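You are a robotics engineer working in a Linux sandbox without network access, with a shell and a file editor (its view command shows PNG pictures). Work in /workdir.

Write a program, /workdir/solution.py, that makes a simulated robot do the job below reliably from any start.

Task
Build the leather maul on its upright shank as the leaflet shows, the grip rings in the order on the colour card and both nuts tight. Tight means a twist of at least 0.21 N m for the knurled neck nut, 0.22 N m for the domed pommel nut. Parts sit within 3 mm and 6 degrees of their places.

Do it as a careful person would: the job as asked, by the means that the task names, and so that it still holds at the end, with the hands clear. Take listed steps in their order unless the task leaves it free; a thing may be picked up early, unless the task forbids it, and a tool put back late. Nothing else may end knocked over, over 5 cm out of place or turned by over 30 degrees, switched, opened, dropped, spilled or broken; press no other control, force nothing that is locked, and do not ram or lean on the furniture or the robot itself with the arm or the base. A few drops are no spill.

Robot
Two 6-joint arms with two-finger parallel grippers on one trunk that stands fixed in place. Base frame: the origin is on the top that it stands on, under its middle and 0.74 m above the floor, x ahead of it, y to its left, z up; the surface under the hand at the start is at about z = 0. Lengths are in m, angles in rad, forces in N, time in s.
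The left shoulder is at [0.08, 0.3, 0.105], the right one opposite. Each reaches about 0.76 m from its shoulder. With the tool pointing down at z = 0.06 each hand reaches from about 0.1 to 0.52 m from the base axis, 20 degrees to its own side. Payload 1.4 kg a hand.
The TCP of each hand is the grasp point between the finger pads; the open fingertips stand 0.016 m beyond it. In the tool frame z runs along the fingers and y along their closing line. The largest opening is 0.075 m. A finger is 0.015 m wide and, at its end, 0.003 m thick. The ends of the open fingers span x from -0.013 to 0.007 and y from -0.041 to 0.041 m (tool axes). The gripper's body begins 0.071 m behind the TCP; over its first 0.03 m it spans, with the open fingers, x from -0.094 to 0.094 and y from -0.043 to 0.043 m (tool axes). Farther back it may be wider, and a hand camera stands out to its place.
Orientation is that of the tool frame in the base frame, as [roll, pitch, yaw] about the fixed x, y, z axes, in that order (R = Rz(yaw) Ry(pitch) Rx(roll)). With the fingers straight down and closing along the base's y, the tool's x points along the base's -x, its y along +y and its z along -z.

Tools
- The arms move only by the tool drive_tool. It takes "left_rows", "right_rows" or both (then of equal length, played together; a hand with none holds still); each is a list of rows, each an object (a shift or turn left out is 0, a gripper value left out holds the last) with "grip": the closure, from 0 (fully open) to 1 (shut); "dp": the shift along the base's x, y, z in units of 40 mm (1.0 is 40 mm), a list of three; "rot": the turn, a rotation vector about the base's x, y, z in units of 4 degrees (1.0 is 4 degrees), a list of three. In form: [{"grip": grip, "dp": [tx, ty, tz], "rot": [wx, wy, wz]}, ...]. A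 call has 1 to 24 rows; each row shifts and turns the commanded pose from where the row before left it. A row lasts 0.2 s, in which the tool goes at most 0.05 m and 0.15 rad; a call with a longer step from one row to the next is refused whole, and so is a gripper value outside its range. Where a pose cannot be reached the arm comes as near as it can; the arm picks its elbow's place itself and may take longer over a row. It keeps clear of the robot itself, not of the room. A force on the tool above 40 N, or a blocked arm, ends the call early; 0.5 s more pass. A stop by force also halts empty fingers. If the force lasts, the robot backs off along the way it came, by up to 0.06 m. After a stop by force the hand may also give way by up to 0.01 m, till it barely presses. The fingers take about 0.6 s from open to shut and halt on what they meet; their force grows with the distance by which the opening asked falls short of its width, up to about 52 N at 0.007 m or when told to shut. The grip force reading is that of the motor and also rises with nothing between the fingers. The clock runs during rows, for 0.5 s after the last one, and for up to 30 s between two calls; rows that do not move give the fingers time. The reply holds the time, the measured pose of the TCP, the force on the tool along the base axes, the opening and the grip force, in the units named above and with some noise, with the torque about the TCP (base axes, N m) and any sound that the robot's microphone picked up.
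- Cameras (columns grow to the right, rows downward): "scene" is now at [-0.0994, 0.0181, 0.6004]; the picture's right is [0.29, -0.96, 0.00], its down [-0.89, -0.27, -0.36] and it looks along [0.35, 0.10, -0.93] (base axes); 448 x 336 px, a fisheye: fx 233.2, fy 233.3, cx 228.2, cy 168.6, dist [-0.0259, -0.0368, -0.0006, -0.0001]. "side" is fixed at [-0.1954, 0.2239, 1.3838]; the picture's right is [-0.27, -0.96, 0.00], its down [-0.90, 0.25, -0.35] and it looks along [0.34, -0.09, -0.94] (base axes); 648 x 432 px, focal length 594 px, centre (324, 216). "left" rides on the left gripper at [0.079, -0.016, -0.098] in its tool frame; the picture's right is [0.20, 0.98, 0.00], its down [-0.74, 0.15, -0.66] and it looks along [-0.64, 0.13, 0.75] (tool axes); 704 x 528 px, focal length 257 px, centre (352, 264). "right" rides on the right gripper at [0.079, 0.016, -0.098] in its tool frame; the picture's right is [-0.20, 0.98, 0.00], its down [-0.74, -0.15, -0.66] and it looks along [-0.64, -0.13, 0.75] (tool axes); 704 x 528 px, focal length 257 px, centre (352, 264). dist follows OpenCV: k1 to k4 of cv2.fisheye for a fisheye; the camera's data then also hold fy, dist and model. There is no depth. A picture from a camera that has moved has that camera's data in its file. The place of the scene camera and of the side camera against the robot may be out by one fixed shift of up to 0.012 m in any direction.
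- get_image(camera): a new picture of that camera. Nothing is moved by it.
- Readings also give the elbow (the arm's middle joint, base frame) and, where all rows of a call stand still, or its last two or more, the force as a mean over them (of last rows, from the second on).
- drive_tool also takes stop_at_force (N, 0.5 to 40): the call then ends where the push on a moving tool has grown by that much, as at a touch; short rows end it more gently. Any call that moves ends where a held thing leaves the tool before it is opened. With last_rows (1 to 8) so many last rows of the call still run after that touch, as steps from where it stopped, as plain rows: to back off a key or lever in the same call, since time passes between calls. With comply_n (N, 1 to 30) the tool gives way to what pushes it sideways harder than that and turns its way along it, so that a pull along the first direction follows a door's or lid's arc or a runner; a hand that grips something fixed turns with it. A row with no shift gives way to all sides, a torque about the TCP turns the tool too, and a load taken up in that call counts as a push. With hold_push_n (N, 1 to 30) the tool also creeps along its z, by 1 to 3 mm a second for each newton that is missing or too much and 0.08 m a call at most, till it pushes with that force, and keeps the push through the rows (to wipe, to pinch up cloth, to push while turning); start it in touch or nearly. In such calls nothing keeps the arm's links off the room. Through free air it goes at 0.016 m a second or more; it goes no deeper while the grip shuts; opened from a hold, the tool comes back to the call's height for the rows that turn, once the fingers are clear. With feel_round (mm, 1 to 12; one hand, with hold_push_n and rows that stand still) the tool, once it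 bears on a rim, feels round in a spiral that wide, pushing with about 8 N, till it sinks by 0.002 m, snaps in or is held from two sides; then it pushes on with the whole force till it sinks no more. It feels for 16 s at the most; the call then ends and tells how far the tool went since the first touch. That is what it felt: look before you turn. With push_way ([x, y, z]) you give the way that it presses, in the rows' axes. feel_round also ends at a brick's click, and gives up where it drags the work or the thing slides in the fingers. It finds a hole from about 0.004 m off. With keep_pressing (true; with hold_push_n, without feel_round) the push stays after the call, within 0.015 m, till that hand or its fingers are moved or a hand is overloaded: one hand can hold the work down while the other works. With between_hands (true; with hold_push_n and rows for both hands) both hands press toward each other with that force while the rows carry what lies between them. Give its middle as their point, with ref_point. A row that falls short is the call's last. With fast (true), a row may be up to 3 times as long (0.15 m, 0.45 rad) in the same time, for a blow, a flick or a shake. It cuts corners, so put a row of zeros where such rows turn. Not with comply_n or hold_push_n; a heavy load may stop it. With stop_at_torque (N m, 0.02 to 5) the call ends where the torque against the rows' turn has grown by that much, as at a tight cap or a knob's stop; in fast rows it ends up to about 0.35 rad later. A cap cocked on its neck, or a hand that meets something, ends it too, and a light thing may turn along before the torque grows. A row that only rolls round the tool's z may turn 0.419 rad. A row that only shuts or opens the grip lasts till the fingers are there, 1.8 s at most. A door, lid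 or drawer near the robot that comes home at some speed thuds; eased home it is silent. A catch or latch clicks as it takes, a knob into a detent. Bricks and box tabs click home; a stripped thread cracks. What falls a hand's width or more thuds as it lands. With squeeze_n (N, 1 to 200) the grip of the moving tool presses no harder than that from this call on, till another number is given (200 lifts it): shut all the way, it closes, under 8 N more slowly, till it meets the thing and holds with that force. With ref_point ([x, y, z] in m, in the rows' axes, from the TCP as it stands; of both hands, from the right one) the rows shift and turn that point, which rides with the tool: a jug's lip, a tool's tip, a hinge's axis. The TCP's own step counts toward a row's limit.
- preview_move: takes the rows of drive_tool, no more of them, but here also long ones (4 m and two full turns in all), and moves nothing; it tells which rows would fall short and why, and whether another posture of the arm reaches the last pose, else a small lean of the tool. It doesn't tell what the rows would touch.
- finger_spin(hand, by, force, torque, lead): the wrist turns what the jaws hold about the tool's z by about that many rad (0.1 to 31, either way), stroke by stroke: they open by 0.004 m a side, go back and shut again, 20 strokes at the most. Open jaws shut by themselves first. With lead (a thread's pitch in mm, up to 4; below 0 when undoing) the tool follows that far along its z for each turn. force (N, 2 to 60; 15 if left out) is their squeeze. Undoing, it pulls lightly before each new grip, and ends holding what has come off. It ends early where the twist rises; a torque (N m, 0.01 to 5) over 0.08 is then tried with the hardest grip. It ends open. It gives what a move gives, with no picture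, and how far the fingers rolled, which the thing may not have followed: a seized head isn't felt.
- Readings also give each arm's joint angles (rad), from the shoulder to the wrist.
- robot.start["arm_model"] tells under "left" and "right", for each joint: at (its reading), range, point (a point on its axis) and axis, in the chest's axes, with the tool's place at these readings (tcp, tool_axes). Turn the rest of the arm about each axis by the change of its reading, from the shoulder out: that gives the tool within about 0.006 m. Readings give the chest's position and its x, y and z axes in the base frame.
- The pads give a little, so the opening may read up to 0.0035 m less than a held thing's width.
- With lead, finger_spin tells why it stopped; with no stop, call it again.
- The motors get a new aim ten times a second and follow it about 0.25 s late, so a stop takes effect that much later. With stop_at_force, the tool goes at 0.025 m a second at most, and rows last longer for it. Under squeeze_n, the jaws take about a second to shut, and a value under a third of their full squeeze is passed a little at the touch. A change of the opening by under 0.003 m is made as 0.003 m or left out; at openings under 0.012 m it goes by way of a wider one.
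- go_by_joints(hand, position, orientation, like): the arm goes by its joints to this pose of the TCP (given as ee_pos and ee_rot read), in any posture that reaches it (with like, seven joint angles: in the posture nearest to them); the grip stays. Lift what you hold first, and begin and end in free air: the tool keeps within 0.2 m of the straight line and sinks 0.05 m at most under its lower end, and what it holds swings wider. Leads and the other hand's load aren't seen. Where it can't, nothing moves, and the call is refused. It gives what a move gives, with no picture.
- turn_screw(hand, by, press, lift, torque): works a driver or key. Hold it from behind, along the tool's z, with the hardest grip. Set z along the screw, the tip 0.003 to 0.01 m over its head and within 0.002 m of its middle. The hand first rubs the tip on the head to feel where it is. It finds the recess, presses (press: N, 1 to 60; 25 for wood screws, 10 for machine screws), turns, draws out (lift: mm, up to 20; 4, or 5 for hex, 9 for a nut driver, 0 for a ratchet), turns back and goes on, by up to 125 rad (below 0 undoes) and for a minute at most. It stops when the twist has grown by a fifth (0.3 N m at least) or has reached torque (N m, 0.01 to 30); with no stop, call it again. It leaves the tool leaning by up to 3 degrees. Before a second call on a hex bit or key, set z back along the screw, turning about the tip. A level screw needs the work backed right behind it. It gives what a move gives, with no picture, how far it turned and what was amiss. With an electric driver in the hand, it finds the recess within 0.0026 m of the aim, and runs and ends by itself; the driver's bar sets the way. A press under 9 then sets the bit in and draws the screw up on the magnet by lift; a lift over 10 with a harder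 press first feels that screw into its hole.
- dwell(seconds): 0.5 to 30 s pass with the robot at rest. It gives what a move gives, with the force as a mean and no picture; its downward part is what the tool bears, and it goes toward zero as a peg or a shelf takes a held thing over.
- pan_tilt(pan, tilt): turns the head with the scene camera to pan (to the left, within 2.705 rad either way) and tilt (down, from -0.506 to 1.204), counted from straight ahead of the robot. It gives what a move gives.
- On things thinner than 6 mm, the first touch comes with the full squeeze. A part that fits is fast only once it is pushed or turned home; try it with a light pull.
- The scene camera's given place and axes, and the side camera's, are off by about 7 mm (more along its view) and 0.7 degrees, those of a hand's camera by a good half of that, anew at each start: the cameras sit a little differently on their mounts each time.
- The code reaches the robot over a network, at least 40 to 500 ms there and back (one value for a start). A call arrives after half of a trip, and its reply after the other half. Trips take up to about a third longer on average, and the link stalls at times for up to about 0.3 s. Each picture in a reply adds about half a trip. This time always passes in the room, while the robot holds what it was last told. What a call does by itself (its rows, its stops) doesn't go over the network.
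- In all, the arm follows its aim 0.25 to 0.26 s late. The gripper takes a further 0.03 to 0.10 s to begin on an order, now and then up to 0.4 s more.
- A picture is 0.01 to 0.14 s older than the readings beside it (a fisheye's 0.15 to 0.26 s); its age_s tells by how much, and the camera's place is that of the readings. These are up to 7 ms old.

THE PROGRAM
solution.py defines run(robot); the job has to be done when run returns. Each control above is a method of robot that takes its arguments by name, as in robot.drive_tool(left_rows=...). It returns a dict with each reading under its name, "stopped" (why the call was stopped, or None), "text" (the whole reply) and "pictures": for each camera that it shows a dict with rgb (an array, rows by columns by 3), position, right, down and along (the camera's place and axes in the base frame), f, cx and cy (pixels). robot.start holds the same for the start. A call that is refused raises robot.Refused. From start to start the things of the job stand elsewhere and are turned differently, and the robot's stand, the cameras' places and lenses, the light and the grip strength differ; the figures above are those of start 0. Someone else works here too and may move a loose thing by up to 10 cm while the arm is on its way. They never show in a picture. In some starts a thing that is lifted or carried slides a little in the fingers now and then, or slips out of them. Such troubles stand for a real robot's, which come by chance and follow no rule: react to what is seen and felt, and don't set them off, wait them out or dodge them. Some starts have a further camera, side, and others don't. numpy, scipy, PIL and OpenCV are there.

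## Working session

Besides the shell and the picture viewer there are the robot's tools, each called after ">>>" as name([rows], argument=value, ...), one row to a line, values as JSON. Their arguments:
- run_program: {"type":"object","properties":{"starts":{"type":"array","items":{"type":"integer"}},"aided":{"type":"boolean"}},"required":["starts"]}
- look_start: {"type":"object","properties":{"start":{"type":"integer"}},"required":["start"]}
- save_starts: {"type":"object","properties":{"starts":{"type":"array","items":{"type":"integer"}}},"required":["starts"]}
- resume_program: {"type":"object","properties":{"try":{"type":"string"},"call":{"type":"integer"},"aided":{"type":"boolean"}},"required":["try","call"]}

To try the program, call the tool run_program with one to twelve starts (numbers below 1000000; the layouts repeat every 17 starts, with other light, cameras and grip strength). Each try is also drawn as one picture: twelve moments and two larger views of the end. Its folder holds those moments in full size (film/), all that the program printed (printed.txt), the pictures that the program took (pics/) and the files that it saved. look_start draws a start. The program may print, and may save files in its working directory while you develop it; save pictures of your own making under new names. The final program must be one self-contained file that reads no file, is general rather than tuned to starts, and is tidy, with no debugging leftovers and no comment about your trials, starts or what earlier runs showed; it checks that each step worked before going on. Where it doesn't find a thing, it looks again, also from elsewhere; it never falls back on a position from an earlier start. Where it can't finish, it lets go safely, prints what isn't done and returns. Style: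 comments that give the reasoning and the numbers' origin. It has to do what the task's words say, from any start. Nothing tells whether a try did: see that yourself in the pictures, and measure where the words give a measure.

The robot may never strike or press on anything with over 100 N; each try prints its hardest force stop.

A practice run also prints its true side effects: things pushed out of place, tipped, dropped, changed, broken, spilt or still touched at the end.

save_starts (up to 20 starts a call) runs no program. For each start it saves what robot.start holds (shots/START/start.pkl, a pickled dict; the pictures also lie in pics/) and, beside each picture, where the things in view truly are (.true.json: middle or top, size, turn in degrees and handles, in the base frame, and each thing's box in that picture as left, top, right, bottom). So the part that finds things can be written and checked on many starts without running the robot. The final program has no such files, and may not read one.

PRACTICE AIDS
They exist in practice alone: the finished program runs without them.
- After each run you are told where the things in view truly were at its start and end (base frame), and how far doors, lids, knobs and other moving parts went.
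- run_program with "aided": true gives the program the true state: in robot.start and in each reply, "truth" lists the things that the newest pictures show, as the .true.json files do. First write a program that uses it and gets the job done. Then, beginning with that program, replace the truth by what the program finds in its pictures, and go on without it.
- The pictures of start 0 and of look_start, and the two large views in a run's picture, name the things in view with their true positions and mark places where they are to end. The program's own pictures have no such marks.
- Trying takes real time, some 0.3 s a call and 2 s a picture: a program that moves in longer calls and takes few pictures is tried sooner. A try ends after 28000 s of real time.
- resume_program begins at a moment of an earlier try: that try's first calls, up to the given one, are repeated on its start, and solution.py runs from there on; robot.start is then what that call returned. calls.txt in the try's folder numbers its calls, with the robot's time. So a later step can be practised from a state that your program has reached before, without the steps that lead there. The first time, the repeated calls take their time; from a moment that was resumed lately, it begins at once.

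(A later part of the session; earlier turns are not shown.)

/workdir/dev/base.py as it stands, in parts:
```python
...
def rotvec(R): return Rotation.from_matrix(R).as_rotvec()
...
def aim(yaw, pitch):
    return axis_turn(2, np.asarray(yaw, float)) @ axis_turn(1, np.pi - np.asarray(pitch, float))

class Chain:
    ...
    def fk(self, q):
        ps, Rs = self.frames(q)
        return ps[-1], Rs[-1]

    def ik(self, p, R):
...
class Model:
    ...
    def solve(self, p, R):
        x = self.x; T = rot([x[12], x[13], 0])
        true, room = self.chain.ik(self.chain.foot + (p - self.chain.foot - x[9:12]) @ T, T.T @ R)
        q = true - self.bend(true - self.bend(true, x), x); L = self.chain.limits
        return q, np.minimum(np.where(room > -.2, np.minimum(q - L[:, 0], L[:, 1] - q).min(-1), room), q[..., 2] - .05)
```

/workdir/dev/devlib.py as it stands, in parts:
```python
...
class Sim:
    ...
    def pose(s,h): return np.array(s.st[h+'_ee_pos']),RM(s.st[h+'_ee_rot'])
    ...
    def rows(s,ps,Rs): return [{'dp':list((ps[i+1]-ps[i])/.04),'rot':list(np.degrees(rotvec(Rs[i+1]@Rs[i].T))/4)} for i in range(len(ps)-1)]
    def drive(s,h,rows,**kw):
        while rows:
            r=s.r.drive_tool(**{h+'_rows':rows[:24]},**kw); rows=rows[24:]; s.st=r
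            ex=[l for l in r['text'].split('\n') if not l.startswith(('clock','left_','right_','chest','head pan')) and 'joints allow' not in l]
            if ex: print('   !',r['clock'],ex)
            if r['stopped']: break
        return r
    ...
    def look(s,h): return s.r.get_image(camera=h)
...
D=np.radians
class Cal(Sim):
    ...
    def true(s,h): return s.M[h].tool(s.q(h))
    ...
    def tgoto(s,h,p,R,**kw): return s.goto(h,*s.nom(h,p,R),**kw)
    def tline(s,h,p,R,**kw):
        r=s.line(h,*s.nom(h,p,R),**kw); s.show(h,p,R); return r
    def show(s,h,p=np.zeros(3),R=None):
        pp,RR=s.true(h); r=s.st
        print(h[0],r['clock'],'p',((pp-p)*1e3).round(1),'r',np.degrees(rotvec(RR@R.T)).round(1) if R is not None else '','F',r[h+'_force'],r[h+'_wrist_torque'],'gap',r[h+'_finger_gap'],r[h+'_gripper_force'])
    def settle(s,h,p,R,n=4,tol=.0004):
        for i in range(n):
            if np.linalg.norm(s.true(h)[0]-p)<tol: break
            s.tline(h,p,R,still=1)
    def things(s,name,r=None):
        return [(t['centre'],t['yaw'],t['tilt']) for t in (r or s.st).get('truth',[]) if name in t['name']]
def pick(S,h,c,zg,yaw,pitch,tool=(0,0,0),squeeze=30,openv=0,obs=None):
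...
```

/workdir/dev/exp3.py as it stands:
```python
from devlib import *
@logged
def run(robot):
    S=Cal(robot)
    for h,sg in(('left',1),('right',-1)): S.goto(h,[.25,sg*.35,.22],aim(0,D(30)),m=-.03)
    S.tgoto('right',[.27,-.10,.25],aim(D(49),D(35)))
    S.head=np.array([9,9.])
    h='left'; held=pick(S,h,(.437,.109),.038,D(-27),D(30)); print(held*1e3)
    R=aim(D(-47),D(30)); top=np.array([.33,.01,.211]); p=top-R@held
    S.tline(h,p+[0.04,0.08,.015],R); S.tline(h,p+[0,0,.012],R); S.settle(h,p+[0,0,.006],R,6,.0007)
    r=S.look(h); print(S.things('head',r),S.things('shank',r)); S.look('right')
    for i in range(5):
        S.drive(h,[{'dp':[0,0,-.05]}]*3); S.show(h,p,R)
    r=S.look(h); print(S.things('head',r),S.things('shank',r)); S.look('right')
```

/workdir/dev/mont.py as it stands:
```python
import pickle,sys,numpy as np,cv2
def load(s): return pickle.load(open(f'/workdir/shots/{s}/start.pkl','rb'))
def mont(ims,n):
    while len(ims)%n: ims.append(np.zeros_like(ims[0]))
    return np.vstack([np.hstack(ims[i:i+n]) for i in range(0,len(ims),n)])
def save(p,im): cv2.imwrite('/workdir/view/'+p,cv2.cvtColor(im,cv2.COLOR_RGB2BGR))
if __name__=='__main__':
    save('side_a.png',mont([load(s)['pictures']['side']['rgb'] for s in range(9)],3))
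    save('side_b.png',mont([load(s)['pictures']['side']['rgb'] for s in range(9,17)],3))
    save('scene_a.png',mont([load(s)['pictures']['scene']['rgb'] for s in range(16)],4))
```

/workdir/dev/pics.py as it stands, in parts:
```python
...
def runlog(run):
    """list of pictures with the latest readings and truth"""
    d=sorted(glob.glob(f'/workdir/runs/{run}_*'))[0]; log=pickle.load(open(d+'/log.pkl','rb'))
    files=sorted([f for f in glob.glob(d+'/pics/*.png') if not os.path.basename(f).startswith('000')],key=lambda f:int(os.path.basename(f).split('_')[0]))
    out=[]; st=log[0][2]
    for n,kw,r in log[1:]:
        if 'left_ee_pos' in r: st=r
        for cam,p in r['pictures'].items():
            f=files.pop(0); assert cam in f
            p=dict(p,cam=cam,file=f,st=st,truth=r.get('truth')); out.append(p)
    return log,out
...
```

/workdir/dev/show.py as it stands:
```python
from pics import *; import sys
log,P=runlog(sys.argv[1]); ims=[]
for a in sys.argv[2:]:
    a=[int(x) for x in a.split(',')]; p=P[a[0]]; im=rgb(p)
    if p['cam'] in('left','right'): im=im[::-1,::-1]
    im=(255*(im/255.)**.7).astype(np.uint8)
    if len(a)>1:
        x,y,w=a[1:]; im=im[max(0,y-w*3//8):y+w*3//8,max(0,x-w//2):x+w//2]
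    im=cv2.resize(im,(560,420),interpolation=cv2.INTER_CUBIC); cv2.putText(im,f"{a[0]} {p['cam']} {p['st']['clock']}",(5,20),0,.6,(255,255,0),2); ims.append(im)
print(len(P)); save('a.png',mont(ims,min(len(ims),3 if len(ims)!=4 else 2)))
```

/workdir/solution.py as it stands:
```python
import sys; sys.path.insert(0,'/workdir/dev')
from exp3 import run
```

>>> run_program(starts=[3], aided=true)

```text
start 3: the program ran to its end; ended at 51 s after 32 calls; force stops 0; side effects: maul head is still touched; picture: runs/006_start3/film.png
truly, at the start (base frame, m): maul head middle [0.437, 0.109, 0.03], turned -86.0 degrees; wide brass washer middle [0.434, 0.273, 0.004], turned 121.0 degrees; leather grip ring middle [0.345, -0.192, 0.005], turned -80.0 degrees; leather grip ring middle [0.219, 0.285, 0.005], turned -69.0 degrees; leather grip ring middle [0.336, -0.126, 0.005], turned -22.0 degrees; leather grip ring middle [0.229, -0.048, 0.005], turned -139.0 degrees; leather grip ring middle [0.331, 0.337, 0.005], turned 38.0 degrees; leather grip ring middle [0.101, -0.133, 0.005], turned -145.0 degrees; leather grip ring middle [0.496, 0.04, 0.005], turned 71.0 degrees; leather grip ring middle [0.418, -0.286, 0.005], turned -34.0 degrees; leather grip ring middle [0.196, 0.063, 0.005], turned 82.0 degrees; small brass washer middle [0.241, 0.007, 0.004], turned 3.0 degrees; knurled neck nut middle [0.164, -0.143, 0.007], turned -163.0 degrees; domed pommel nut middle [0.439, -0.199, 0.011], turned 19.0 degrees; leaflet middle [0.599, -0.24, 0.133], turned -90.0 degrees; colour card middle [0.603, 0.175, 0.068], turned -85.0 degrees
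truly, at the end (base frame, m): maul head middle [0.328, 0.011, 0.214], turned -106.0 degrees; wide brass washer middle [0.434, 0.273, 0.004], turned 121.0 degrees; leather grip ring middle [0.345, -0.192, 0.005], turned -80.0 degrees; leather grip ring middle [0.219, 0.285, 0.005], turned -69.0 degrees; leather grip ring middle [0.336, -0.126, 0.005], turned -22.0 degrees; leather grip ring middle [0.229, -0.048, 0.005], turned -139.0 degrees; leather grip ring middle [0.331, 0.337, 0.005], turned 38.0 degrees; leather grip ring middle [0.101, -0.133, 0.005], turned -145.0 degrees; leather grip ring middle [0.496, 0.04, 0.005], turned 71.0 degrees; leather grip ring middle [0.418, -0.286, 0.005], turned -34.0 degrees; leather grip ring middle [0.196, 0.063, 0.005], turned 82.0 degrees; small brass washer middle [0.241, 0.007, 0.004], turned 3.0 degrees; knurled neck nut middle [0.164, -0.143, 0.007], turned -163.0 degrees; domed pommel nut middle [0.439, -0.199, 0.011], turned 19.0 degrees; maul shank middle [0.33, 0.01, 0.11], turned -90.0 degrees; colour card middle [0.603, 0.175, 0.068], turned -85.0 degrees
 -0.1] deg [0.08 0.61 0.14] dq [-0.15  0.46 -0.38  0.45 -0.38 -0.13] F [0.2, 0.0, 0.5]
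right 5.0 err mm [ 1.5 -1.3 -0.1] deg [-0.02 -0.14 -0.62] dq [-0.13  0.17  0.01 -0.39  0.21  0.45] F [0.6, 0.3, 0.6]
right 8.0 err mm [-4.1  0.4  1.9] deg [-0.25  0.38  0.95] dq [ 0.47  0.07 -0.71  1.13 -0.29 -0.39] F [-0.3, -0.5, -0.3]
left 11.7 err mm [-1.4 -1.2 -1.6] deg [-0.2  -0.24 -0.14] dq [-0.22 -0.36  0.93 -0.87  0.01 -0.1 ] F [-0.2, 1.8, -1.5]
l 14.7 p [ 2.4 -0.8  3.8] r [-0.4 -0.6 -0. ] F [-1.0, 0.6, 0.4] [0.0, -0.01, -0.01] gap 0.0749 0.1
l 16.9 p [-1.2  0.2 -0.4] r [ 0.2  0.1 -0. ] F [-0.3, 0.2, -0.4] [0.01, 0.0, -0.01] gap 0.0749 0.0
l 18.3 p [-0.4  0.5 -1. ] r [0.1 0.2 0. ] F [-1.7, 0.0, 0.3] [0.01, 0.01, 0.0] gap 0.0749 0.0
l 19.6 p [ 0.2  0.5 -0.5] r [0.2 0.2 0.1] F [0.5, 0.0, -0.2] [0.02, -0.02, 0.01] gap 0.0749 0.1
l 22.6 p [ 0.8  1.  -0.2] r [0.1 0.1 0.1] F [1.5, -1.7, 0.1] [-0.01, 0.03, 0.05] gap 0.0548 26.6
l 25.5 p [ -5.2   2.  -13.3] r [1.2 1.8 0. ] F [-0.4, 0.4, -1.9] [-0.01, -0.05, -0.01] gap 0.0548 26.1
[19.03 -0.05 32.68]
l 29.2 p [4.3 0.5 5.7] r [-0.9 -0.4  0.6] F [0.1, -0.1, -2.6] [-0.04, -0.01, 0.03] gap 0.0548 26.4
l 31.5 p [-0.1 -1.2  3. ] r [-0.1  0.1 -1. ] F [-0.8, 0.7, -3.0] [0.02, 0.0, -0.02] gap 0.0548 26.3
l 32.9 p [ 0.2 -1.3 -1.8] r [0.6 0.6 0.3] F [0.4, -0.1, -1.7] [0.01, -0.03, -0.02] gap 0.0548 26.1
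l 34.2 p [-0.8  0.9 -1. ] r [-0.1 -0.2  0.3] F [0.5, -0.1, -0.6] [-0.01, 0.02, 0.01] gap 0.0548 25.8
l 35.7 p [-0.9  0.6  0.9] r [-0.2 -0.5 -0. ] F [-1.2, 0.7, -2.6] [0.02, -0.02, 0.01] gap 0.0548 26.4
l 37.0 p [-0.4  0.3  0.6] r [-0.1  0.  -0. ] F [-0.7, 0.8, -1.9] [0.01, -0.02, 0.01] gap 0.0548 26.3
l 38.5 p [-0.1  0.5  0.6] r [-0.1  0.1  0. ] F [-0.1, -0.1, -1.5] [0.0, 0.02, 0.0] gap 0.0548 26.4
l 39.9 p [-0.1  0.5  0.6] r [-0.1  0.1  0. ] F [-0.1, 0.9, -1.7] [0.0, -0.04, 0.04] gap 0.0548 26.8
[([0.328, 0.011, 0.248], -106.0, 0)] [([0.33, 0.01, 0.11], -90.0, 0)]
l 42.8 p [ 0.6 -0.7 -2.7] r [ 0.4  0.4 -0.2] F [0.9, -0.4, -0.4] [0.02, 0.03, 0.01] gap 0.0548 26.1
l 44.4 p [ 0.7  0.1 -9.1] r [ 0.3  0.3 -0.1] F [1.3, -1.1, -0.4] [0.01, -0.01, 0.01] gap 0.0548 26.1
l 46.0 p [  0.    1.2 -15. ] r [0.3 0.3 0. ] F [1.9, -2.4, 1.6] [0.01, -0.01, 0.02] gap 0.0548 25.7
l 47.6 p [ -0.1   0.9 -20.5] r [ 0.2  0.2 -0.1] F [-0.3, -0.8, -0.9] [0.01, 0.03, 0.01] gap 0.0548 26.1
l 49.1 p [  0.5   0.5 -27.1] r [ 0.4  0.2 -0. ] F [1.4, -0.1, -0.4] [-0.03, 0.02, 0.01] gap 0.0548 26.2
[([0.328, 0.011, 0.214], -106.0, 0)] [([0.33, 0.01, 0.11], -90.0, 0)]
```

```bash
cd /workdir/dev; python3 show.py 006 1 3 4,352,260,300 5,352,260,400 6,352,260,300 7,352,260,400
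```

```text
8
```

View /workdir/view/a.png

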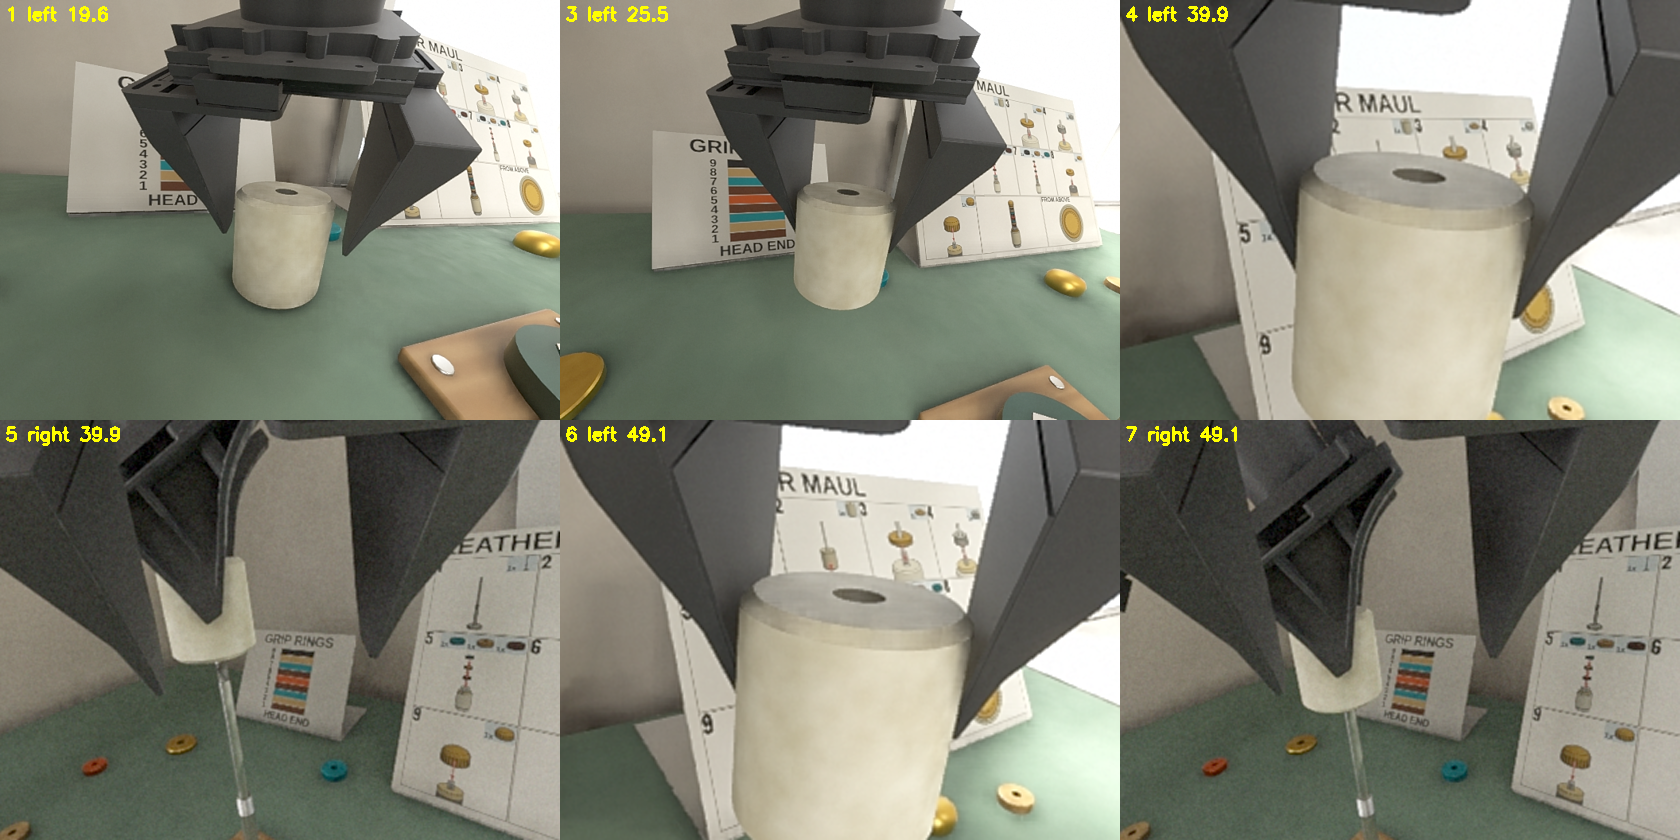

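```bash
cd /workdir/dev; cat >> devlib.py <<'E'
def resume(robot,**kw):
    S=Cal(robot,**kw); S.st=robot.dwell(seconds=.5); return S
def over(S,h,held,yaw,pitch,name):
    R=aim(yaw,pitch); top=np.array([*S.shank,.211]); p=top-R@held
    out=np.array([np.cos(yaw),np.sin(yaw),0])
    S.tgoto(h,p-.07*out+[0,0,.025],R,m=-.005); S.tline(h,p+[0,0,.02],R); S.settle(h,p+[0,0,.006],R,5,.0008)
    r=S.look(h); print(S.things(name,r)); return p,R
E
cat > exp4.py <<'E'
from devlib import *
@logged
def run(robot):
    S=resume(robot,head=(9,9.)); h='left'
    R=aim(D(-47),D(30)); top=np.array([.33,.01,.211])
    S.tline(h,top+[0.002,-.001,-.055],R,step=.008); r=S.look('right'); print(S.things('head',r))
    S.drive(h,[{'grip':.1}]); r=S.look('right'); print(S.things('head',r))
    S.tline(h,top+[-.05,.05,0],R)
    held=pick(S,h,(.434,.273),.0018,D(-5),D(30),tool=np.array([0,0,.015]),obs=None)
    p,R=over(S,h,held,D(-47),D(30),'wide'); S.look('right')
    for i in range(4):
        S.drive(h,[{'dp':[0,0,-.05]}]*3); S.show(h,p,R)
    r=S.look(h); print(S.things('wide',r)); S.look('right')
E
sed -i 's/exp3/exp4/' ../solution.py
```

```text
(no output)
```

>>> resume_program(try="runs/006_start3", call=32, aided=true)

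```text
start 3: the program ran to its end; ended at 94 s after 29 calls; force stops 0; side effects: maul bolster is still touched; picture: runs/007_start3/film.png
truly, at the start (base frame, m): maul head middle [0.437, 0.109, 0.03], turned -86.0 degrees; wide brass washer middle [0.434, 0.273, 0.004], turned 121.0 degrees; leather grip ring middle [0.345, -0.192, 0.005], turned -80.0 degrees; leather grip ring middle [0.219, 0.285, 0.005], turned -69.0 degrees; leather grip ring middle [0.336, -0.126, 0.005], turned -22.0 degrees; leather grip ring middle [0.229, -0.048, 0.005], turned -139.0 degrees; leather grip ring middle [0.331, 0.337, 0.005], turned 38.0 degrees; leather grip ring middle [0.101, -0.133, 0.005], turned -145.0 degrees; leather grip ring middle [0.496, 0.04, 0.005], turned 71.0 degrees; leather grip ring middle [0.418, -0.286, 0.005], turned -34.0 degrees; leather grip ring middle [0.196, 0.063, 0.005], turned 82.0 degrees; small brass washer middle [0.241, 0.007, 0.004], turned 3.0 degrees; knurled neck nut middle [0.164, -0.143, 0.007], turned -163.0 degrees; domed pommel nut middle [0.439, -0.199, 0.011], turned 19.0 degrees; leaflet middle [0.599, -0.24, 0.133], turned -90.0 degrees; colour card middle [0.603, 0.175, 0.068], turned -85.0 degrees
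truly, at the end (base frame, m): maul head middle [0.33, 0.01, 0.05], turned -108.0 degrees; wide brass washer middle [0.33, 0.009, 0.199], turned 78.0 degrees; leather grip ring middle [0.345, -0.192, 0.005], turned -80.0 degrees; leather grip ring middle [0.219, 0.285, 0.005], turned -69.0 degrees; leather grip ring middle [0.336, -0.126, 0.005], turned -22.0 degrees; leather grip ring middle [0.229, -0.048, 0.005], turned -139.0 degrees; leather grip ring middle [0.331, 0.337, 0.005], turned 38.0 degrees; leather grip ring middle [0.101, -0.133, 0.005], turned -145.0 degrees; leather grip ring middle [0.496, 0.04, 0.005], turned 71.0 degrees; leather grip ring middle [0.418, -0.286, 0.005], turned -34.0 degrees; leather grip ring middle [0.196, 0.063, 0.005], turned 82.0 degrees; small brass washer middle [0.241, 0.007, 0.004], turned 3.0 degrees; knurled neck nut middle [0.164, -0.143, 0.007], turned -163.0 degrees; domed pommel nut middle [0.439, -0.199, 0.011], turned 19.0 degrees; maul shank middle [0.33, 0.01, 0.11], turned -90.0 degrees; colour card middle [0.603, 0.175, 0.068], turned -85.0 degrees
l 55.1 p [-0.7  1.6  0.8] r [ 0.1 -0.  -0.1] F [1.1, -0.8, -1.3] [0.03, -0.02, 0.03] gap 0.0548 26.5
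[([0.329, 0.011, 0.149], -106.0, 0)]
[([0.33, 0.01, 0.05], -108.0, 0)]
l 60.2 p [ 0.4 -2.2  2. ] r [-0.6 -0.8 -0.3] F [1.6, -0.8, 1.1] [-0.02, 0.01, -0.01] gap 0.0677 0.0
left 63.2 err mm [-1.4 -0.3  4.5] deg [-0.23 -0.62  0.14] dq [-0.01 -0.97  0.19  0.15  0.06 -0.23] F [0.5, -0.9, 1.3]
l 66.8 p [ 2.6 -0.7  0.9] r [ 0.1 -0.   0. ] F [0.1, -0.6, 1.5] [-0.01, 0.06, -0.05] gap 0.0746 0.1
l 69.0 p [-0.6  0.2  0.6] r [0.1 0.2 0. ] F [-1.8, 0.4, 5.4] [0.2, 0.03, 0.1] gap 0.0746 0.0
l 72.2 p [-0.3  1.4  0.6] r [ 0.4 -0.3  0.2] F [0.0, -0.2, 1.5] [0.02, 0.03, 0.01] gap 0.0446 27.1
l 74.9 p [-5.4  0.4 -9.7] r [-0.2  1.8  0.1] F [0.2, -0.6, -0.9] [0.02, -0.04, 0.04] gap 0.0446 26.5
left 78.9 err mm [ 2.   0.5 -1.3] deg [ 0.05  0.26 -0.09] dq [ 0.51  0.26 -0.01 -0.06  0.48  0.4 ] F [0.6, 0.7, -2.1]
l 80.8 p [0.1 2.3 5.5] r [-0.6 -0.2 -0.2] F [-0.8, 1.1, -2.4] [-0.01, 0.0, -0.01] gap 0.0446 27.0
l 82.2 p [-0.3  1.  -2.1] r [0.7 0.2 0. ] F [1.8, -0.2, -0.9] [0.01, -0.03, -0.02] gap 0.0446 27.2
l 83.6 p [-0.6  0.5 -0.6] r [ 0.2 -0.   0. ] F [0.0, 0.0, -1.0] [0.0, -0.02, -0.03] gap 0.0446 26.9
l 85.0 p [ 0.4 -0.3  0.5] r [-0.2 -0.3 -0. ] F [0.2, -1.2, 0.1] [0.03, 0.03, 0.02] gap 0.0446 26.8
[([0.329, 0.011, 0.223], 78.0, 0)]
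l 88.0 p [ 0.4 -1.4  0.4] r [-0.1 -0.3  0.1] F [2.3, -1.6, 1.5] [0.06, 0.05, -0.06] gap 0.0446 26.5
l 89.6 p [ 0.8 -0.7 -5.5] r [-0.  -0.2  0.1] F [0.9, -0.9, 0.3] [0.0, 0.0, -0.01] gap 0.0446 26.4
l 91.2 p [  0.9  -1.2 -11.4] r [-0.1 -0.3  0.1] F [1.3, -0.7, 0.2] [0.02, 0.02, 0.0] gap 0.0446 26.7
l 92.8 p [  1.4  -2.  -17.7] r [-0.1 -0.2  0. ] F [0.3, -0.4, -0.2] [0.0, 0.02, 0.0] gap 0.0446 26.7
[([0.33, 0.009, 0.199], 78.0, 0)]
```

```bash
cd /workdir/dev; cat > exp5.py <<'E'
from devlib import *
@logged
def run(robot):
    S=resume(robot,head=(9,9.)); h='left'
    R=aim(D(-47),D(30)); top=np.array([.33,.01,.211])
    S.tline(h,top+[-.005,.005,-.05],R,step=.008)
    S.drive(h,[{'grip':.2}]); r=S.look('right'); print(S.things('wide',r))
    S.tline(h,top+[-.06,.06,0],R); S.tgoto(h,[.24,.13,.2],aim(D(-47),D(35)),m=-.01); S.drive(h,[{'grip':0}])
    h='right'
    S.tline(h,[.22,-.16,.2],aim(D(30),D(30)))
    held=pick(S,h,(.164,-.143),.003,D(10),D(30),tool=np.array([0,0,.015]),openv=.3)
    p,R=over(S,h,held,D(49),D(30),'neck'); S.look('left')
    for i in range(4):
        S.drive(h,[{'dp':[0,0,-.05]}]*3); S.show(h,p,R)
    r=S.look(h); print(S.things('neck',r)); S.look('left')
    S.tline(h,p+[0,0,-.065],R,step=.008); S.drive(h,[{'grip':.3}]); S.tline(h,p+[-.04,-.045,-.06],R);r=S.look(h); print(S.things('neck',r))
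    S.tline(h,p+[-.03,-.035,-.11],R);S.look(h)
E
sed -i 's/exp4/exp5/' ../solution.py
```

```text
(no output)
```

>>> resume_program(try="runs/007_start3", call=61, aided=true)

```text
start 3: the program ran to its end; ended at 152 s after 39 calls; force stops 0; side effects: none; picture: runs/008_start3/film.png
truly, at the start (base frame, m): maul head middle [0.437, 0.109, 0.03], turned -86.0 degrees; wide brass washer middle [0.434, 0.273, 0.004], turned 121.0 degrees; leather grip ring middle [0.345, -0.192, 0.005], turned -80.0 degrees; leather grip ring middle [0.219, 0.285, 0.005], turned -69.0 degrees; leather grip ring middle [0.336, -0.126, 0.005], turned -22.0 degrees; leather grip ring middle [0.229, -0.048, 0.005], turned -139.0 degrees; leather grip ring middle [0.331, 0.337, 0.005], turned 38.0 degrees; leather grip ring middle [0.101, -0.133, 0.005], turned -145.0 degrees; leather grip ring middle [0.496, 0.04, 0.005], turned 71.0 degrees; leather grip ring middle [0.418, -0.286, 0.005], turned -34.0 degrees; leather grip ring middle [0.196, 0.063, 0.005], turned 82.0 degrees; small brass washer middle [0.241, 0.007, 0.004], turned 3.0 degrees; knurled neck nut middle [0.164, -0.143, 0.007], turned -163.0 degrees; domed pommel nut middle [0.439, -0.199, 0.011], turned 19.0 degrees; leaflet middle [0.599, -0.24, 0.133], turned -90.0 degrees; colour card middle [0.603, 0.175, 0.068], turned -85.0 degrees
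truly, at the end (base frame, m): maul head middle [0.33, 0.01, 0.05], turned -108.0 degrees; wide brass washer middle [0.33, 0.01, 0.084], turned 79.0 degrees; leather grip ring middle [0.345, -0.192, 0.005], turned -80.0 degrees; leather grip ring middle [0.219, 0.285, 0.005], turned -69.0 degrees; leather grip ring middle [0.336, -0.126, 0.005], turned -22.0 degrees; leather grip ring middle [0.229, -0.048, 0.005], turned -139.0 degrees; leather grip ring middle [0.331, 0.337, 0.005], turned 38.0 degrees; leather grip ring middle [0.101, -0.133, 0.005], turned -145.0 degrees; leather grip ring middle [0.496, 0.04, 0.005], turned 71.0 degrees; leather grip ring middle [0.418, -0.286, 0.005], turned -34.0 degrees; leather grip ring middle [0.196, 0.063, 0.005], turned 82.0 degrees; small brass washer middle [0.241, 0.007, 0.004], turned 3.0 degrees; knurled neck nut middle [0.33, 0.01, 0.105], turned -123.0 degrees; domed pommel nut middle [0.439, -0.199, 0.011], turned 19.0 degrees; maul shank middle [0.33, 0.01, 0.11], turned -90.0 degrees; leaflet middle [0.599, -0.24, 0.133], turned -90.0 degrees
l 98.4 p [-1.1  0.6 -1.7] r [-0.1 -0.1  0.1] F [1.0, -0.7, -0.5] [0.01, 0.01, 0.0] gap 0.0446 27.0
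[([0.33, 0.01, 0.084], 78.0, 0)]
l 102.7 p [ 1.9 -1.2  1.5] r [-0.5 -0.2  0.2] F [0.1, -0.6, -0.2] [0.0, -0.02, 0.03] gap 0.0597 0.0
left 104.5 err mm [-1.4  1.1  0.4] deg [0.44 0.03 0.02] dq [-0.34 -0.01 -0.26  0.62 -0.45 -0.1 ] F [0.2, -0.8, 0.4]
r 108.0 p [ 1.2  1.4 -2.4] r [ 0.3 -0.2  0.2] F [0.3, 0.8, 0.3] [-0.01, 0.02, -0.01] gap 0.0749 0.1
right 110.0 err mm [ 0.5 -1.6  2.3] deg [-0.24  0.05 -0.16] dq [-0.35 -0.08 -0.5   0.73  0.   -0.21] F [0.4, 0.1, 0.2]
r 113.5 p [-0.4  0.2 -1.2] r [-0.1  0.2 -0.4] F [0.3, 1.1, 0.4] [0.04, -0.03, 0.0] gap 0.0531 0.0
r 115.6 p [ 0.1 -0.6  0.2] r [ 0.1 -0.  -0. ] F [0.4, 0.7, 0.7] [-0.01, -0.05, 0.01] gap 0.0531 0.1
r 118.4 p [-0.1 -1.2 -0.6] r [-0.1 -0.1  0.1] F [0.2, -0.3, 0.4] [-0.02, -0.01, -0.05] gap 0.032 26.5
r 121.4 p [-1.2  0.1 -4.6] r [-0.5  0.3  0.3] F [0.3, 0.4, -0.9] [0.04, -0.01, 0.05] gap 0.032 26.8
right 124.6 err mm [-0.6  0.4  1.6] deg [ 0.18  0.63 -0.48] dq [-0.13  0.49 -1.03  0.83 -0.37  0.57] F [-0.5, -1.0, -2.7]
r 126.6 p [ 0.3 -0.5  1.6] r [-0.   0.2  0.1] F [-1.4, -1.2, -2.0] [0.03, 0.02, -0.01] gap 0.032 26.8
r 128.0 p [ 1.1  1.3 -5.2] r [-0.6  0.7  0.2] F [0.8, 0.7, 0.7] [-0.02, 0.03, 0.02] gap 0.032 27.0
r 129.4 p [-0.5 -0.8  0.7] r [ 0.3 -0.2  0.1] F [1.4, 0.9, 0.1] [-0.02, 0.04, -0.02] gap 0.032 26.7
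r 130.8 p [-0.2 -1.2  1.5] r [-0.  -0.5 -0.3] F [-0.4, -0.6, -0.6] [0.0, 0.03, 0.01] gap 0.032 26.7
r 132.2 p [-0.1 -1.   1.9] r [ 0.1 -0.4 -0.2] F [0.0, 0.6, -0.4] [0.01, -0.03, 0.03] gap 0.032 26.2
r 133.6 p [-0.3 -0.3  0.6] r [-0.  -0.1 -0. ] F [-0.2, 0.1, -1.7] [-0.03, 0.0, -0.01] gap 0.032 26.4
[([0.328, 0.009, 0.224], -123.0, 0)]
r 136.7 p [ 0.9  0.3 -1.4] r [-0.3  0.2 -0.1] F [0.3, 0.3, -0.6] [-0.05, 0.03, -0.01] gap 0.032 26.2
r 138.2 p [ 0.7  0.7 -8.8] r [-0.3  0.4  0.1] F [1.0, 2.2, 0.0] [0.01, 0.03, 0.0] gap 0.032 26.6
r 139.8 p [  0.4   0.3 -15.5] r [-0.3  0.4  0.1] F [1.6, 0.8, -0.9] [-0.02, 0.02, -0.01] gap 0.032 26.1
r 141.5 p [ -1.    0.8 -21.7] r [-0.2  0.4  0.3] F [2.6, 2.7, 1.8] [-0.03, 0.04, 0.0] gap 0.032 26.4
[([0.328, 0.01, 0.196], -123.0, 1)]
r 145.2 p [ 0.7 -0.4  0.7] r [-0.3  0.4  0.1] F [0.8, 0.9, 0.1] [0.0, -0.01, 0.04] gap 0.032 26.4
r 148.7 p [ 2.4 -0.7  2.2] r [ 0.5 -0.5 -0.2] F [0.8, 1.7, 0.2] [0.0, 0.01, 0.0] gap 0.0521 0.1
[([0.33, 0.01, 0.105], -123.0, 0)]
r 151.2 p [-3.7 -1.2  2.9] r [-0.1 -0.2 -0.1] F [0.7, -0.1, 0.2] [-0.03, 0.0, 0.02] gap 0.0521 0.1
```

```bash
cd /workdir/dev; tail -2 ../runs/008*/calls.txt; python3 show.py 008 2,352,270,240 3,352,270,240 5,352,270,240 6,352,260,300 7,352,270,240 -1,352,260,300
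```

```text
99 151.2 s drive_tool
100 151.7 s get_imageTraceback (most recent call last):
  File "/workdir/dev/show.py", line 2, in <module>
    log,P=runlog(sys.argv[1]); ims=[]
          ~~~~~~^^^^^^^^^^^^^
  File "/workdir/dev/pics.py", line 21, in runlog
    f=files.pop(0); assert cam in f
                           ^^^^^^^^
AssertionError
```

View /workdir/view/a.png

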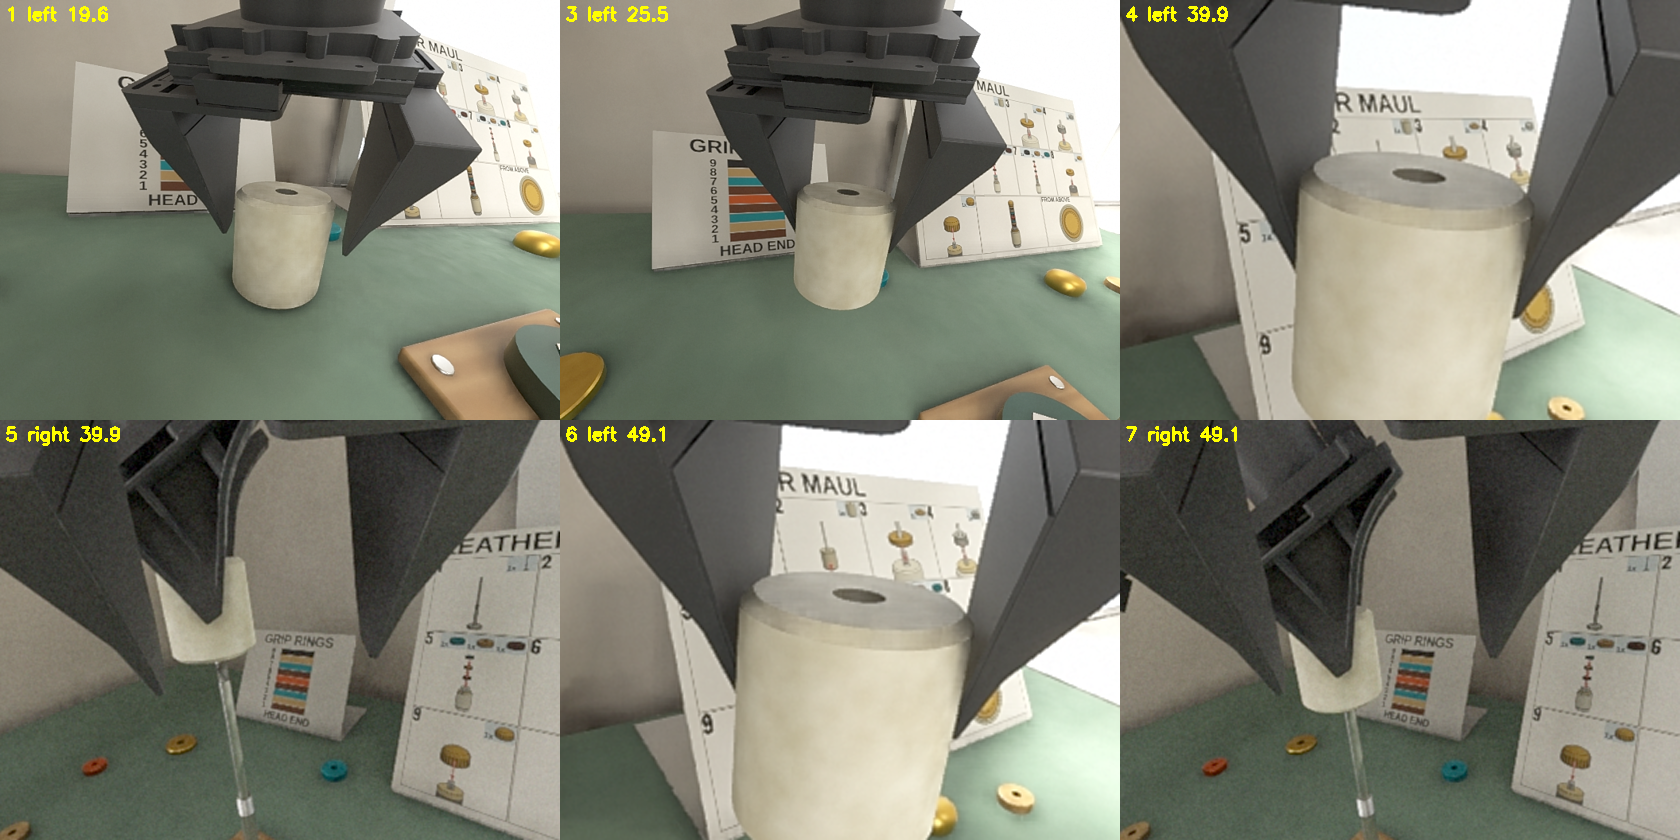

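```bash
cd /workdir/dev; python3 - <<'E'
s=open('pics.py').read()
s=s.replace("    out=[]; st=log[0][2]","    files=files[len(files)-sum(len(r['pictures']) for n,kw,r in log[1:]):]\n    out=[]; st=log[0][2]")
open('pics.py','w').write(s)
E
python3 show.py 008 2,352,270,240 3,352,270,240 5,352,270,240 6,352,260,300 7,352,270,240 -1,352,260,300
cat > reach.py <<'E'
from devlib import *
from mont import load
st=load(3)
for h,sh in(('right',(.33,.01)),('left',(.33,.21)),('right',(.28,-.14))):
  ch=Chain(st,h); d=np.array(sh)-ch.foot[:2]; a0=np.arctan2(d[1],d[0]); print(h,sh,np.linalg.norm(d))
  for z,pits in((.097,(-25,-15,-10,0,30,45,55,65)),(.205,(10,15,20,25,30,40,50))):
    o=[]
    for pit in pits:
        y=np.arange(-170,171,2.); R=aim(a0+D(y),D(pit)+0*y); q,room=ch.ik(np.array([*sh,z])-R@[0,0,.012],R); ok=y[room>.08]
        o.append(f'{pit}: {ok.min():.0f}..{ok.max():.0f} ({len(ok)*2})' if len(ok) else f'{pit}: -')
    print('  ',z,*o,sep=' | ')
E
python3 reach.py
```

```text
11
right (0.33, 0.01) 0.41109609582188933
   | 0.097 | -25: -126..126 (72) | -15: -124..124 (76) | -10: -122..122 (76) | 0: -118..118 (92) | 30: -86..86 (174) | 45: -82..82 (166) | 55: -80..80 (162) | 65: -76..76 (154)
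   | 0.205 | 10: - | 15: - | 20: - | 25: -38..38 (78) | 30: -50..50 (102) | 40: -60..60 (122) | 50: -64..64 (130)
left (0.33, 0.21) 0.28460498941515416
   | 0.097 | -25: -132..132 (128) | -15: -128..128 (160) | -10: -126..126 (236) | 0: -120..120 (242) | 30: -100..100 (202) | 45: -88..88 (178) | 55: -78..78 (158) | 65: -70..70 (142)
   | 0.205 | 10: - | 15: -20..20 (42) | 20: -44..44 (90) | 25: -52..52 (106) | 30: -56..56 (114) | 40: -60..60 (122) | 50: -62..62 (126)
right (0.28, -0.14) 0.2720294101747089
   | 0.097 | -25: -134..134 (136) | -15: -130..130 (176) | -10: -126..126 (254) | 0: -120..120 (242) | 30: -100..100 (202) | 45: -86..86 (174) | 55: -78..78 (158) | 65: -68..68 (138)
   | 0.205 | 10: - | 15: -20..20 (42) | 20: -44..44 (90) | 25: -52..52 (106) | 30: -56..56 (114) | 40: -60..60 (122) | 50: -60..60 (122)
```

View /workdir/view/a.png

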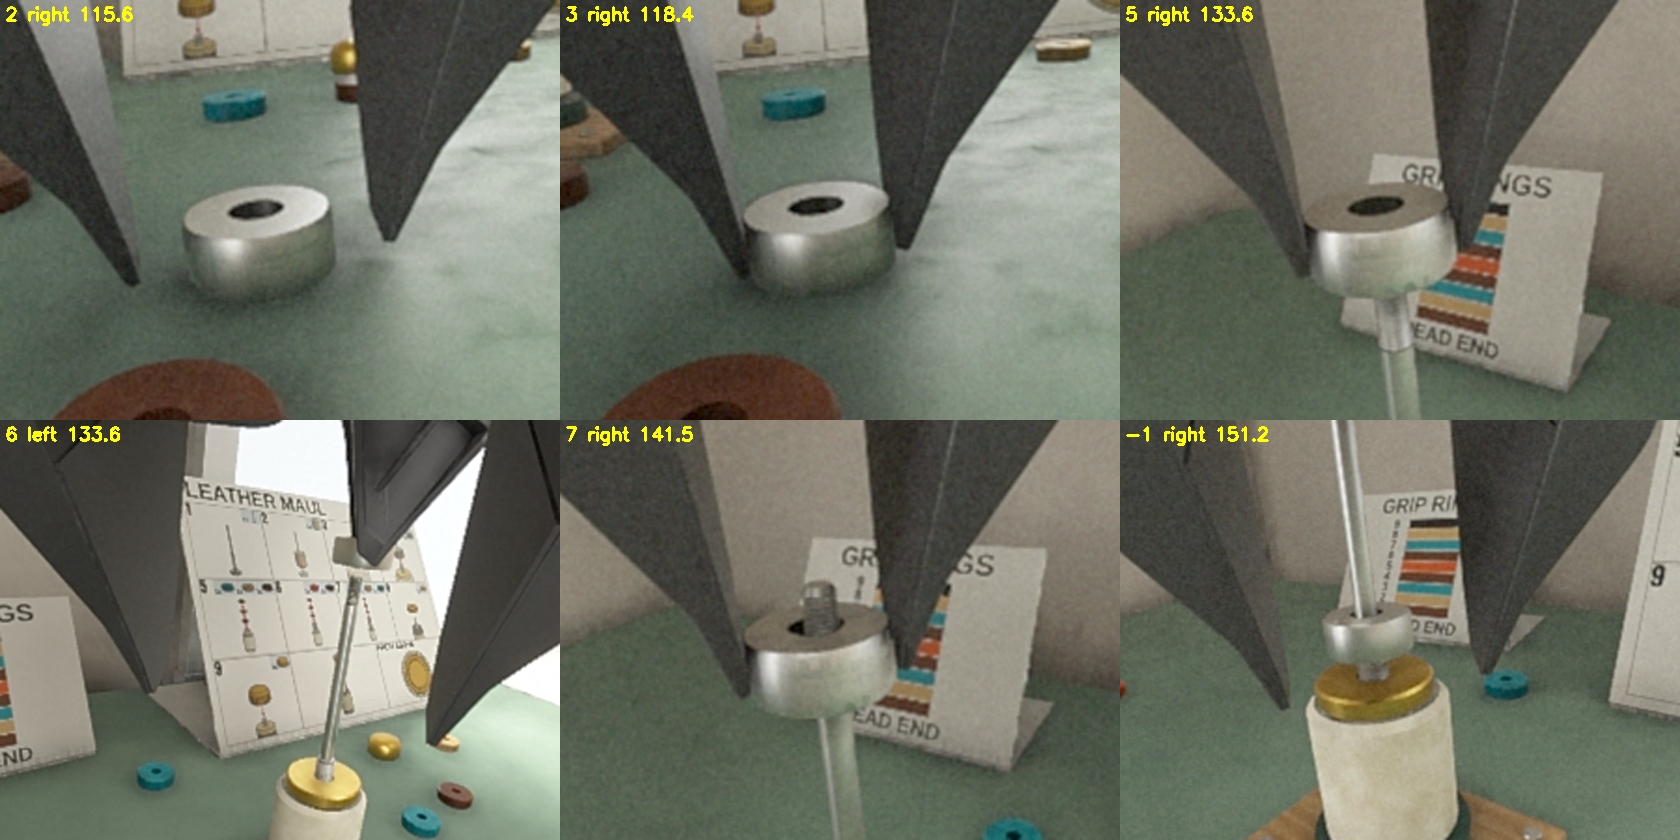

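```bash
cd /workdir/dev; cat >> devlib.py <<'E'
def arc(S,h,c,tool,y0,y1,pitch,step=.13,dz=0):
    n=int(abs(y1-y0)/step)+1; ys=np.linspace(y0,y1,n+1); R=aim(ys,pitch+0*ys); P=c-R@tool; P[:,2]+=np.linspace(0,dz,n+1)
    q,room=S.M[h].solve(P,R); assert room.min()>0,room
    return S.ch[h].fk(q)
def stroke(S,h,c,tool,y0,y1,pitch,sq,name,opening=.36,step=.13,**kw):
    S.settle(h,c-aim(y0,pitch)@tool,aim(y0,pitch),2,.002)
    S.drive(h,[{'grip':1}],squeeze_n=sq); g=S.st[h+'_finger_gap'],S.st[h+'_gripper_force']; a0=S.things(name,S.look(h))
    ps,Rs=arc(S,h,c,tool,y0,y1,pitch,step); r=S.drive(h,S.rows(ps,Rs),**kw); pp,RR=S.true(h)
    a1=S.things(name,S.look(h)); e=np.degrees(rotvec(RR@aim(y1,pitch).T)); 
    print(r['clock'],g,'end',((pp+RR@tool-c)*1e3).round(1),e.round(1),r[h+'_force'],r[h+'_wrist_torque'],r[h+'_finger_gap'],a0,a1,'turn',(a0[0][1]-a1[0][1])%360 if a0 and a1 else '')
    S.drive(h,[{'grip':opening}])
    yn=np.arctan2(RR[1,2],RR[0,2]); ps,Rs=arc(S,h,c,tool,yn,y0,pitch); ps[0],Rs[0]=S.pose(h); S.drive(h,S.rows(ps,Rs))
    return a1
E
cat > exp6.py <<'E'
from devlib import *
@logged
def run(robot):
    S=resume(robot,head=(9,9.)); S.show=lambda *a:0
    S.tgoto('left',[.25,.3,.25],aim(D(-47),D(35)),m=-.01)
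    h='right'; y0,y1=D(49+55),D(49-55); pit=D(55); tool=np.array([0,0,.007]); c=np.array([.33,.01,.107])
    R=aim(D(49),pit); S.tline(h,c+[-.035,-.04,.01],R); S.drive(h,[{'grip':.3}]); S.tline(h,c-R@tool,R)
    ps,Rs=arc(S,h,c,tool,D(49),y0,pit); S.drive(h,S.rows(ps,Rs))
    for i in range(24):
        a=stroke(S,h,c,tool,y0,y1,pit,12,'neck')
        if a: c[2]=a[0][0][2]+.002
E
sed -i 's/exp5/exp6/' ../solution.py
```

```text
(no output)
```

>>> resume_program(try="runs/008_start3", call=100, aided=true)

```text
start 3: the program crashed; ended at 154 s after 1 calls; force stops 0; side effects: none; picture: runs/009_start3/film.png
truly, at the start (base frame, m): maul head middle [0.437, 0.109, 0.03], turned -86.0 degrees; wide brass washer middle [0.434, 0.273, 0.004], turned 121.0 degrees; leather grip ring middle [0.345, -0.192, 0.005], turned -80.0 degrees; leather grip ring middle [0.219, 0.285, 0.005], turned -69.0 degrees; leather grip ring middle [0.336, -0.126, 0.005], turned -22.0 degrees; leather grip ring middle [0.229, -0.048, 0.005], turned -139.0 degrees; leather grip ring middle [0.331, 0.337, 0.005], turned 38.0 degrees; leather grip ring middle [0.101, -0.133, 0.005], turned -145.0 degrees; leather grip ring middle [0.496, 0.04, 0.005], turned 71.0 degrees; leather grip ring middle [0.418, -0.286, 0.005], turned -34.0 degrees; leather grip ring middle [0.196, 0.063, 0.005], turned 82.0 degrees; small brass washer middle [0.241, 0.007, 0.004], turned 3.0 degrees; knurled neck nut middle [0.164, -0.143, 0.007], turned -163.0 degrees; domed pommel nut middle [0.439, -0.199, 0.011], turned 19.0 degrees; leaflet middle [0.599, -0.24, 0.133], turned -90.0 degrees; colour card middle [0.603, 0.175, 0.068], turned -85.0 degrees
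truly, at the end (base frame, m): maul head middle [0.33, 0.01, 0.05], turned -108.0 degrees; wide brass washer middle [0.33, 0.01, 0.084], turned 79.0 degrees; leather grip ring middle [0.345, -0.192, 0.005], turned -80.0 degrees; leather grip ring middle [0.219, 0.285, 0.005], turned -69.0 degrees; leather grip ring middle [0.336, -0.126, 0.005], turned -22.0 degrees; leather grip ring middle [0.229, -0.048, 0.005], turned -139.0 degrees; leather grip ring middle [0.331, 0.337, 0.005], turned 38.0 degrees; leather grip ring middle [0.101, -0.133, 0.005], turned -145.0 degrees; leather grip ring middle [0.496, 0.04, 0.005], turned 71.0 degrees; leather grip ring middle [0.418, -0.286, 0.005], turned -34.0 degrees; leather grip ring middle [0.196, 0.063, 0.005], turned 82.0 degrees; small brass washer middle [0.241, 0.007, 0.004], turned 3.0 degrees; knurled neck nut middle [0.33, 0.01, 0.105], turned -123.0 degrees; domed pommel nut middle [0.439, -0.199, 0.011], turned 19.0 degrees; maul shank middle [0.33, 0.01, 0.11], turned -90.0 degrees; leaflet middle [0.599, -0.24, 0.133], turned -90.0 degrees
Traceback (most recent call last):
  File "/workdir/dev/devlib.py", line 18, in run
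    try: fn(L)
         ~~^^^
  File "/workdir/dev/exp6.py", line 5, in run
    S.tgoto('left',[.25,.3,.25],aim(D(-47),D(35)),m=-.01)
    ~~~~~~~^^^^^^^^^^^^^^^^^^^^^^^^^^^^^^^^^^^^^^^^^^^^^^
  File "/workdir/dev/devlib.py", line 82, in tgoto
    def tgoto(s,h,p,R,**kw): return s.goto(h,*s.nom(h,p,R),**kw)
                                              ~~~~~^^^^^^^
  File "/workdir/dev/devlib.py", line 81, in nom
    q,room=s.M[h].solve(np.array(p),R); assert room>0,room; return s.ch[h].fk(q)
                                               ^^^^^^
AssertionError: -0.034128552042642646
```

```bash
cd /workdir/dev; head -n 16 ../runs/009*/printed.txt | cut -c1-200
```

```text
Traceback (most recent call last):
  File "/workdir/dev/devlib.py", line 18, in run
    try: fn(L)
         ~~^^^
  File "/workdir/dev/exp6.py", line 5, in run
    S.tgoto('left',[.25,.3,.25],aim(D(-47),D(35)),m=-.01)
    ~~~~~~~^^^^^^^^^^^^^^^^^^^^^^^^^^^^^^^^^^^^^^^^^^^^^^
  File "/workdir/dev/devlib.py", line 82, in tgoto
    def tgoto(s,h,p,R,**kw): return s.goto(h,*s.nom(h,p,R),**kw)
                                              ~~~~~^^^^^^^
  File "/workdir/dev/devlib.py", line 81, in nom
    q,room=s.M[h].solve(np.array(p),R); assert room>0,room; return s.ch[h].fk(q)
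```

```bash
cd /workdir/dev; sed -i "s/\[.25,.3,.25\],aim(D(-47),D(35))/[.28,.25,.25],aim(D(-20),D(35))/" exp6.py
```

```text
(no output)
```

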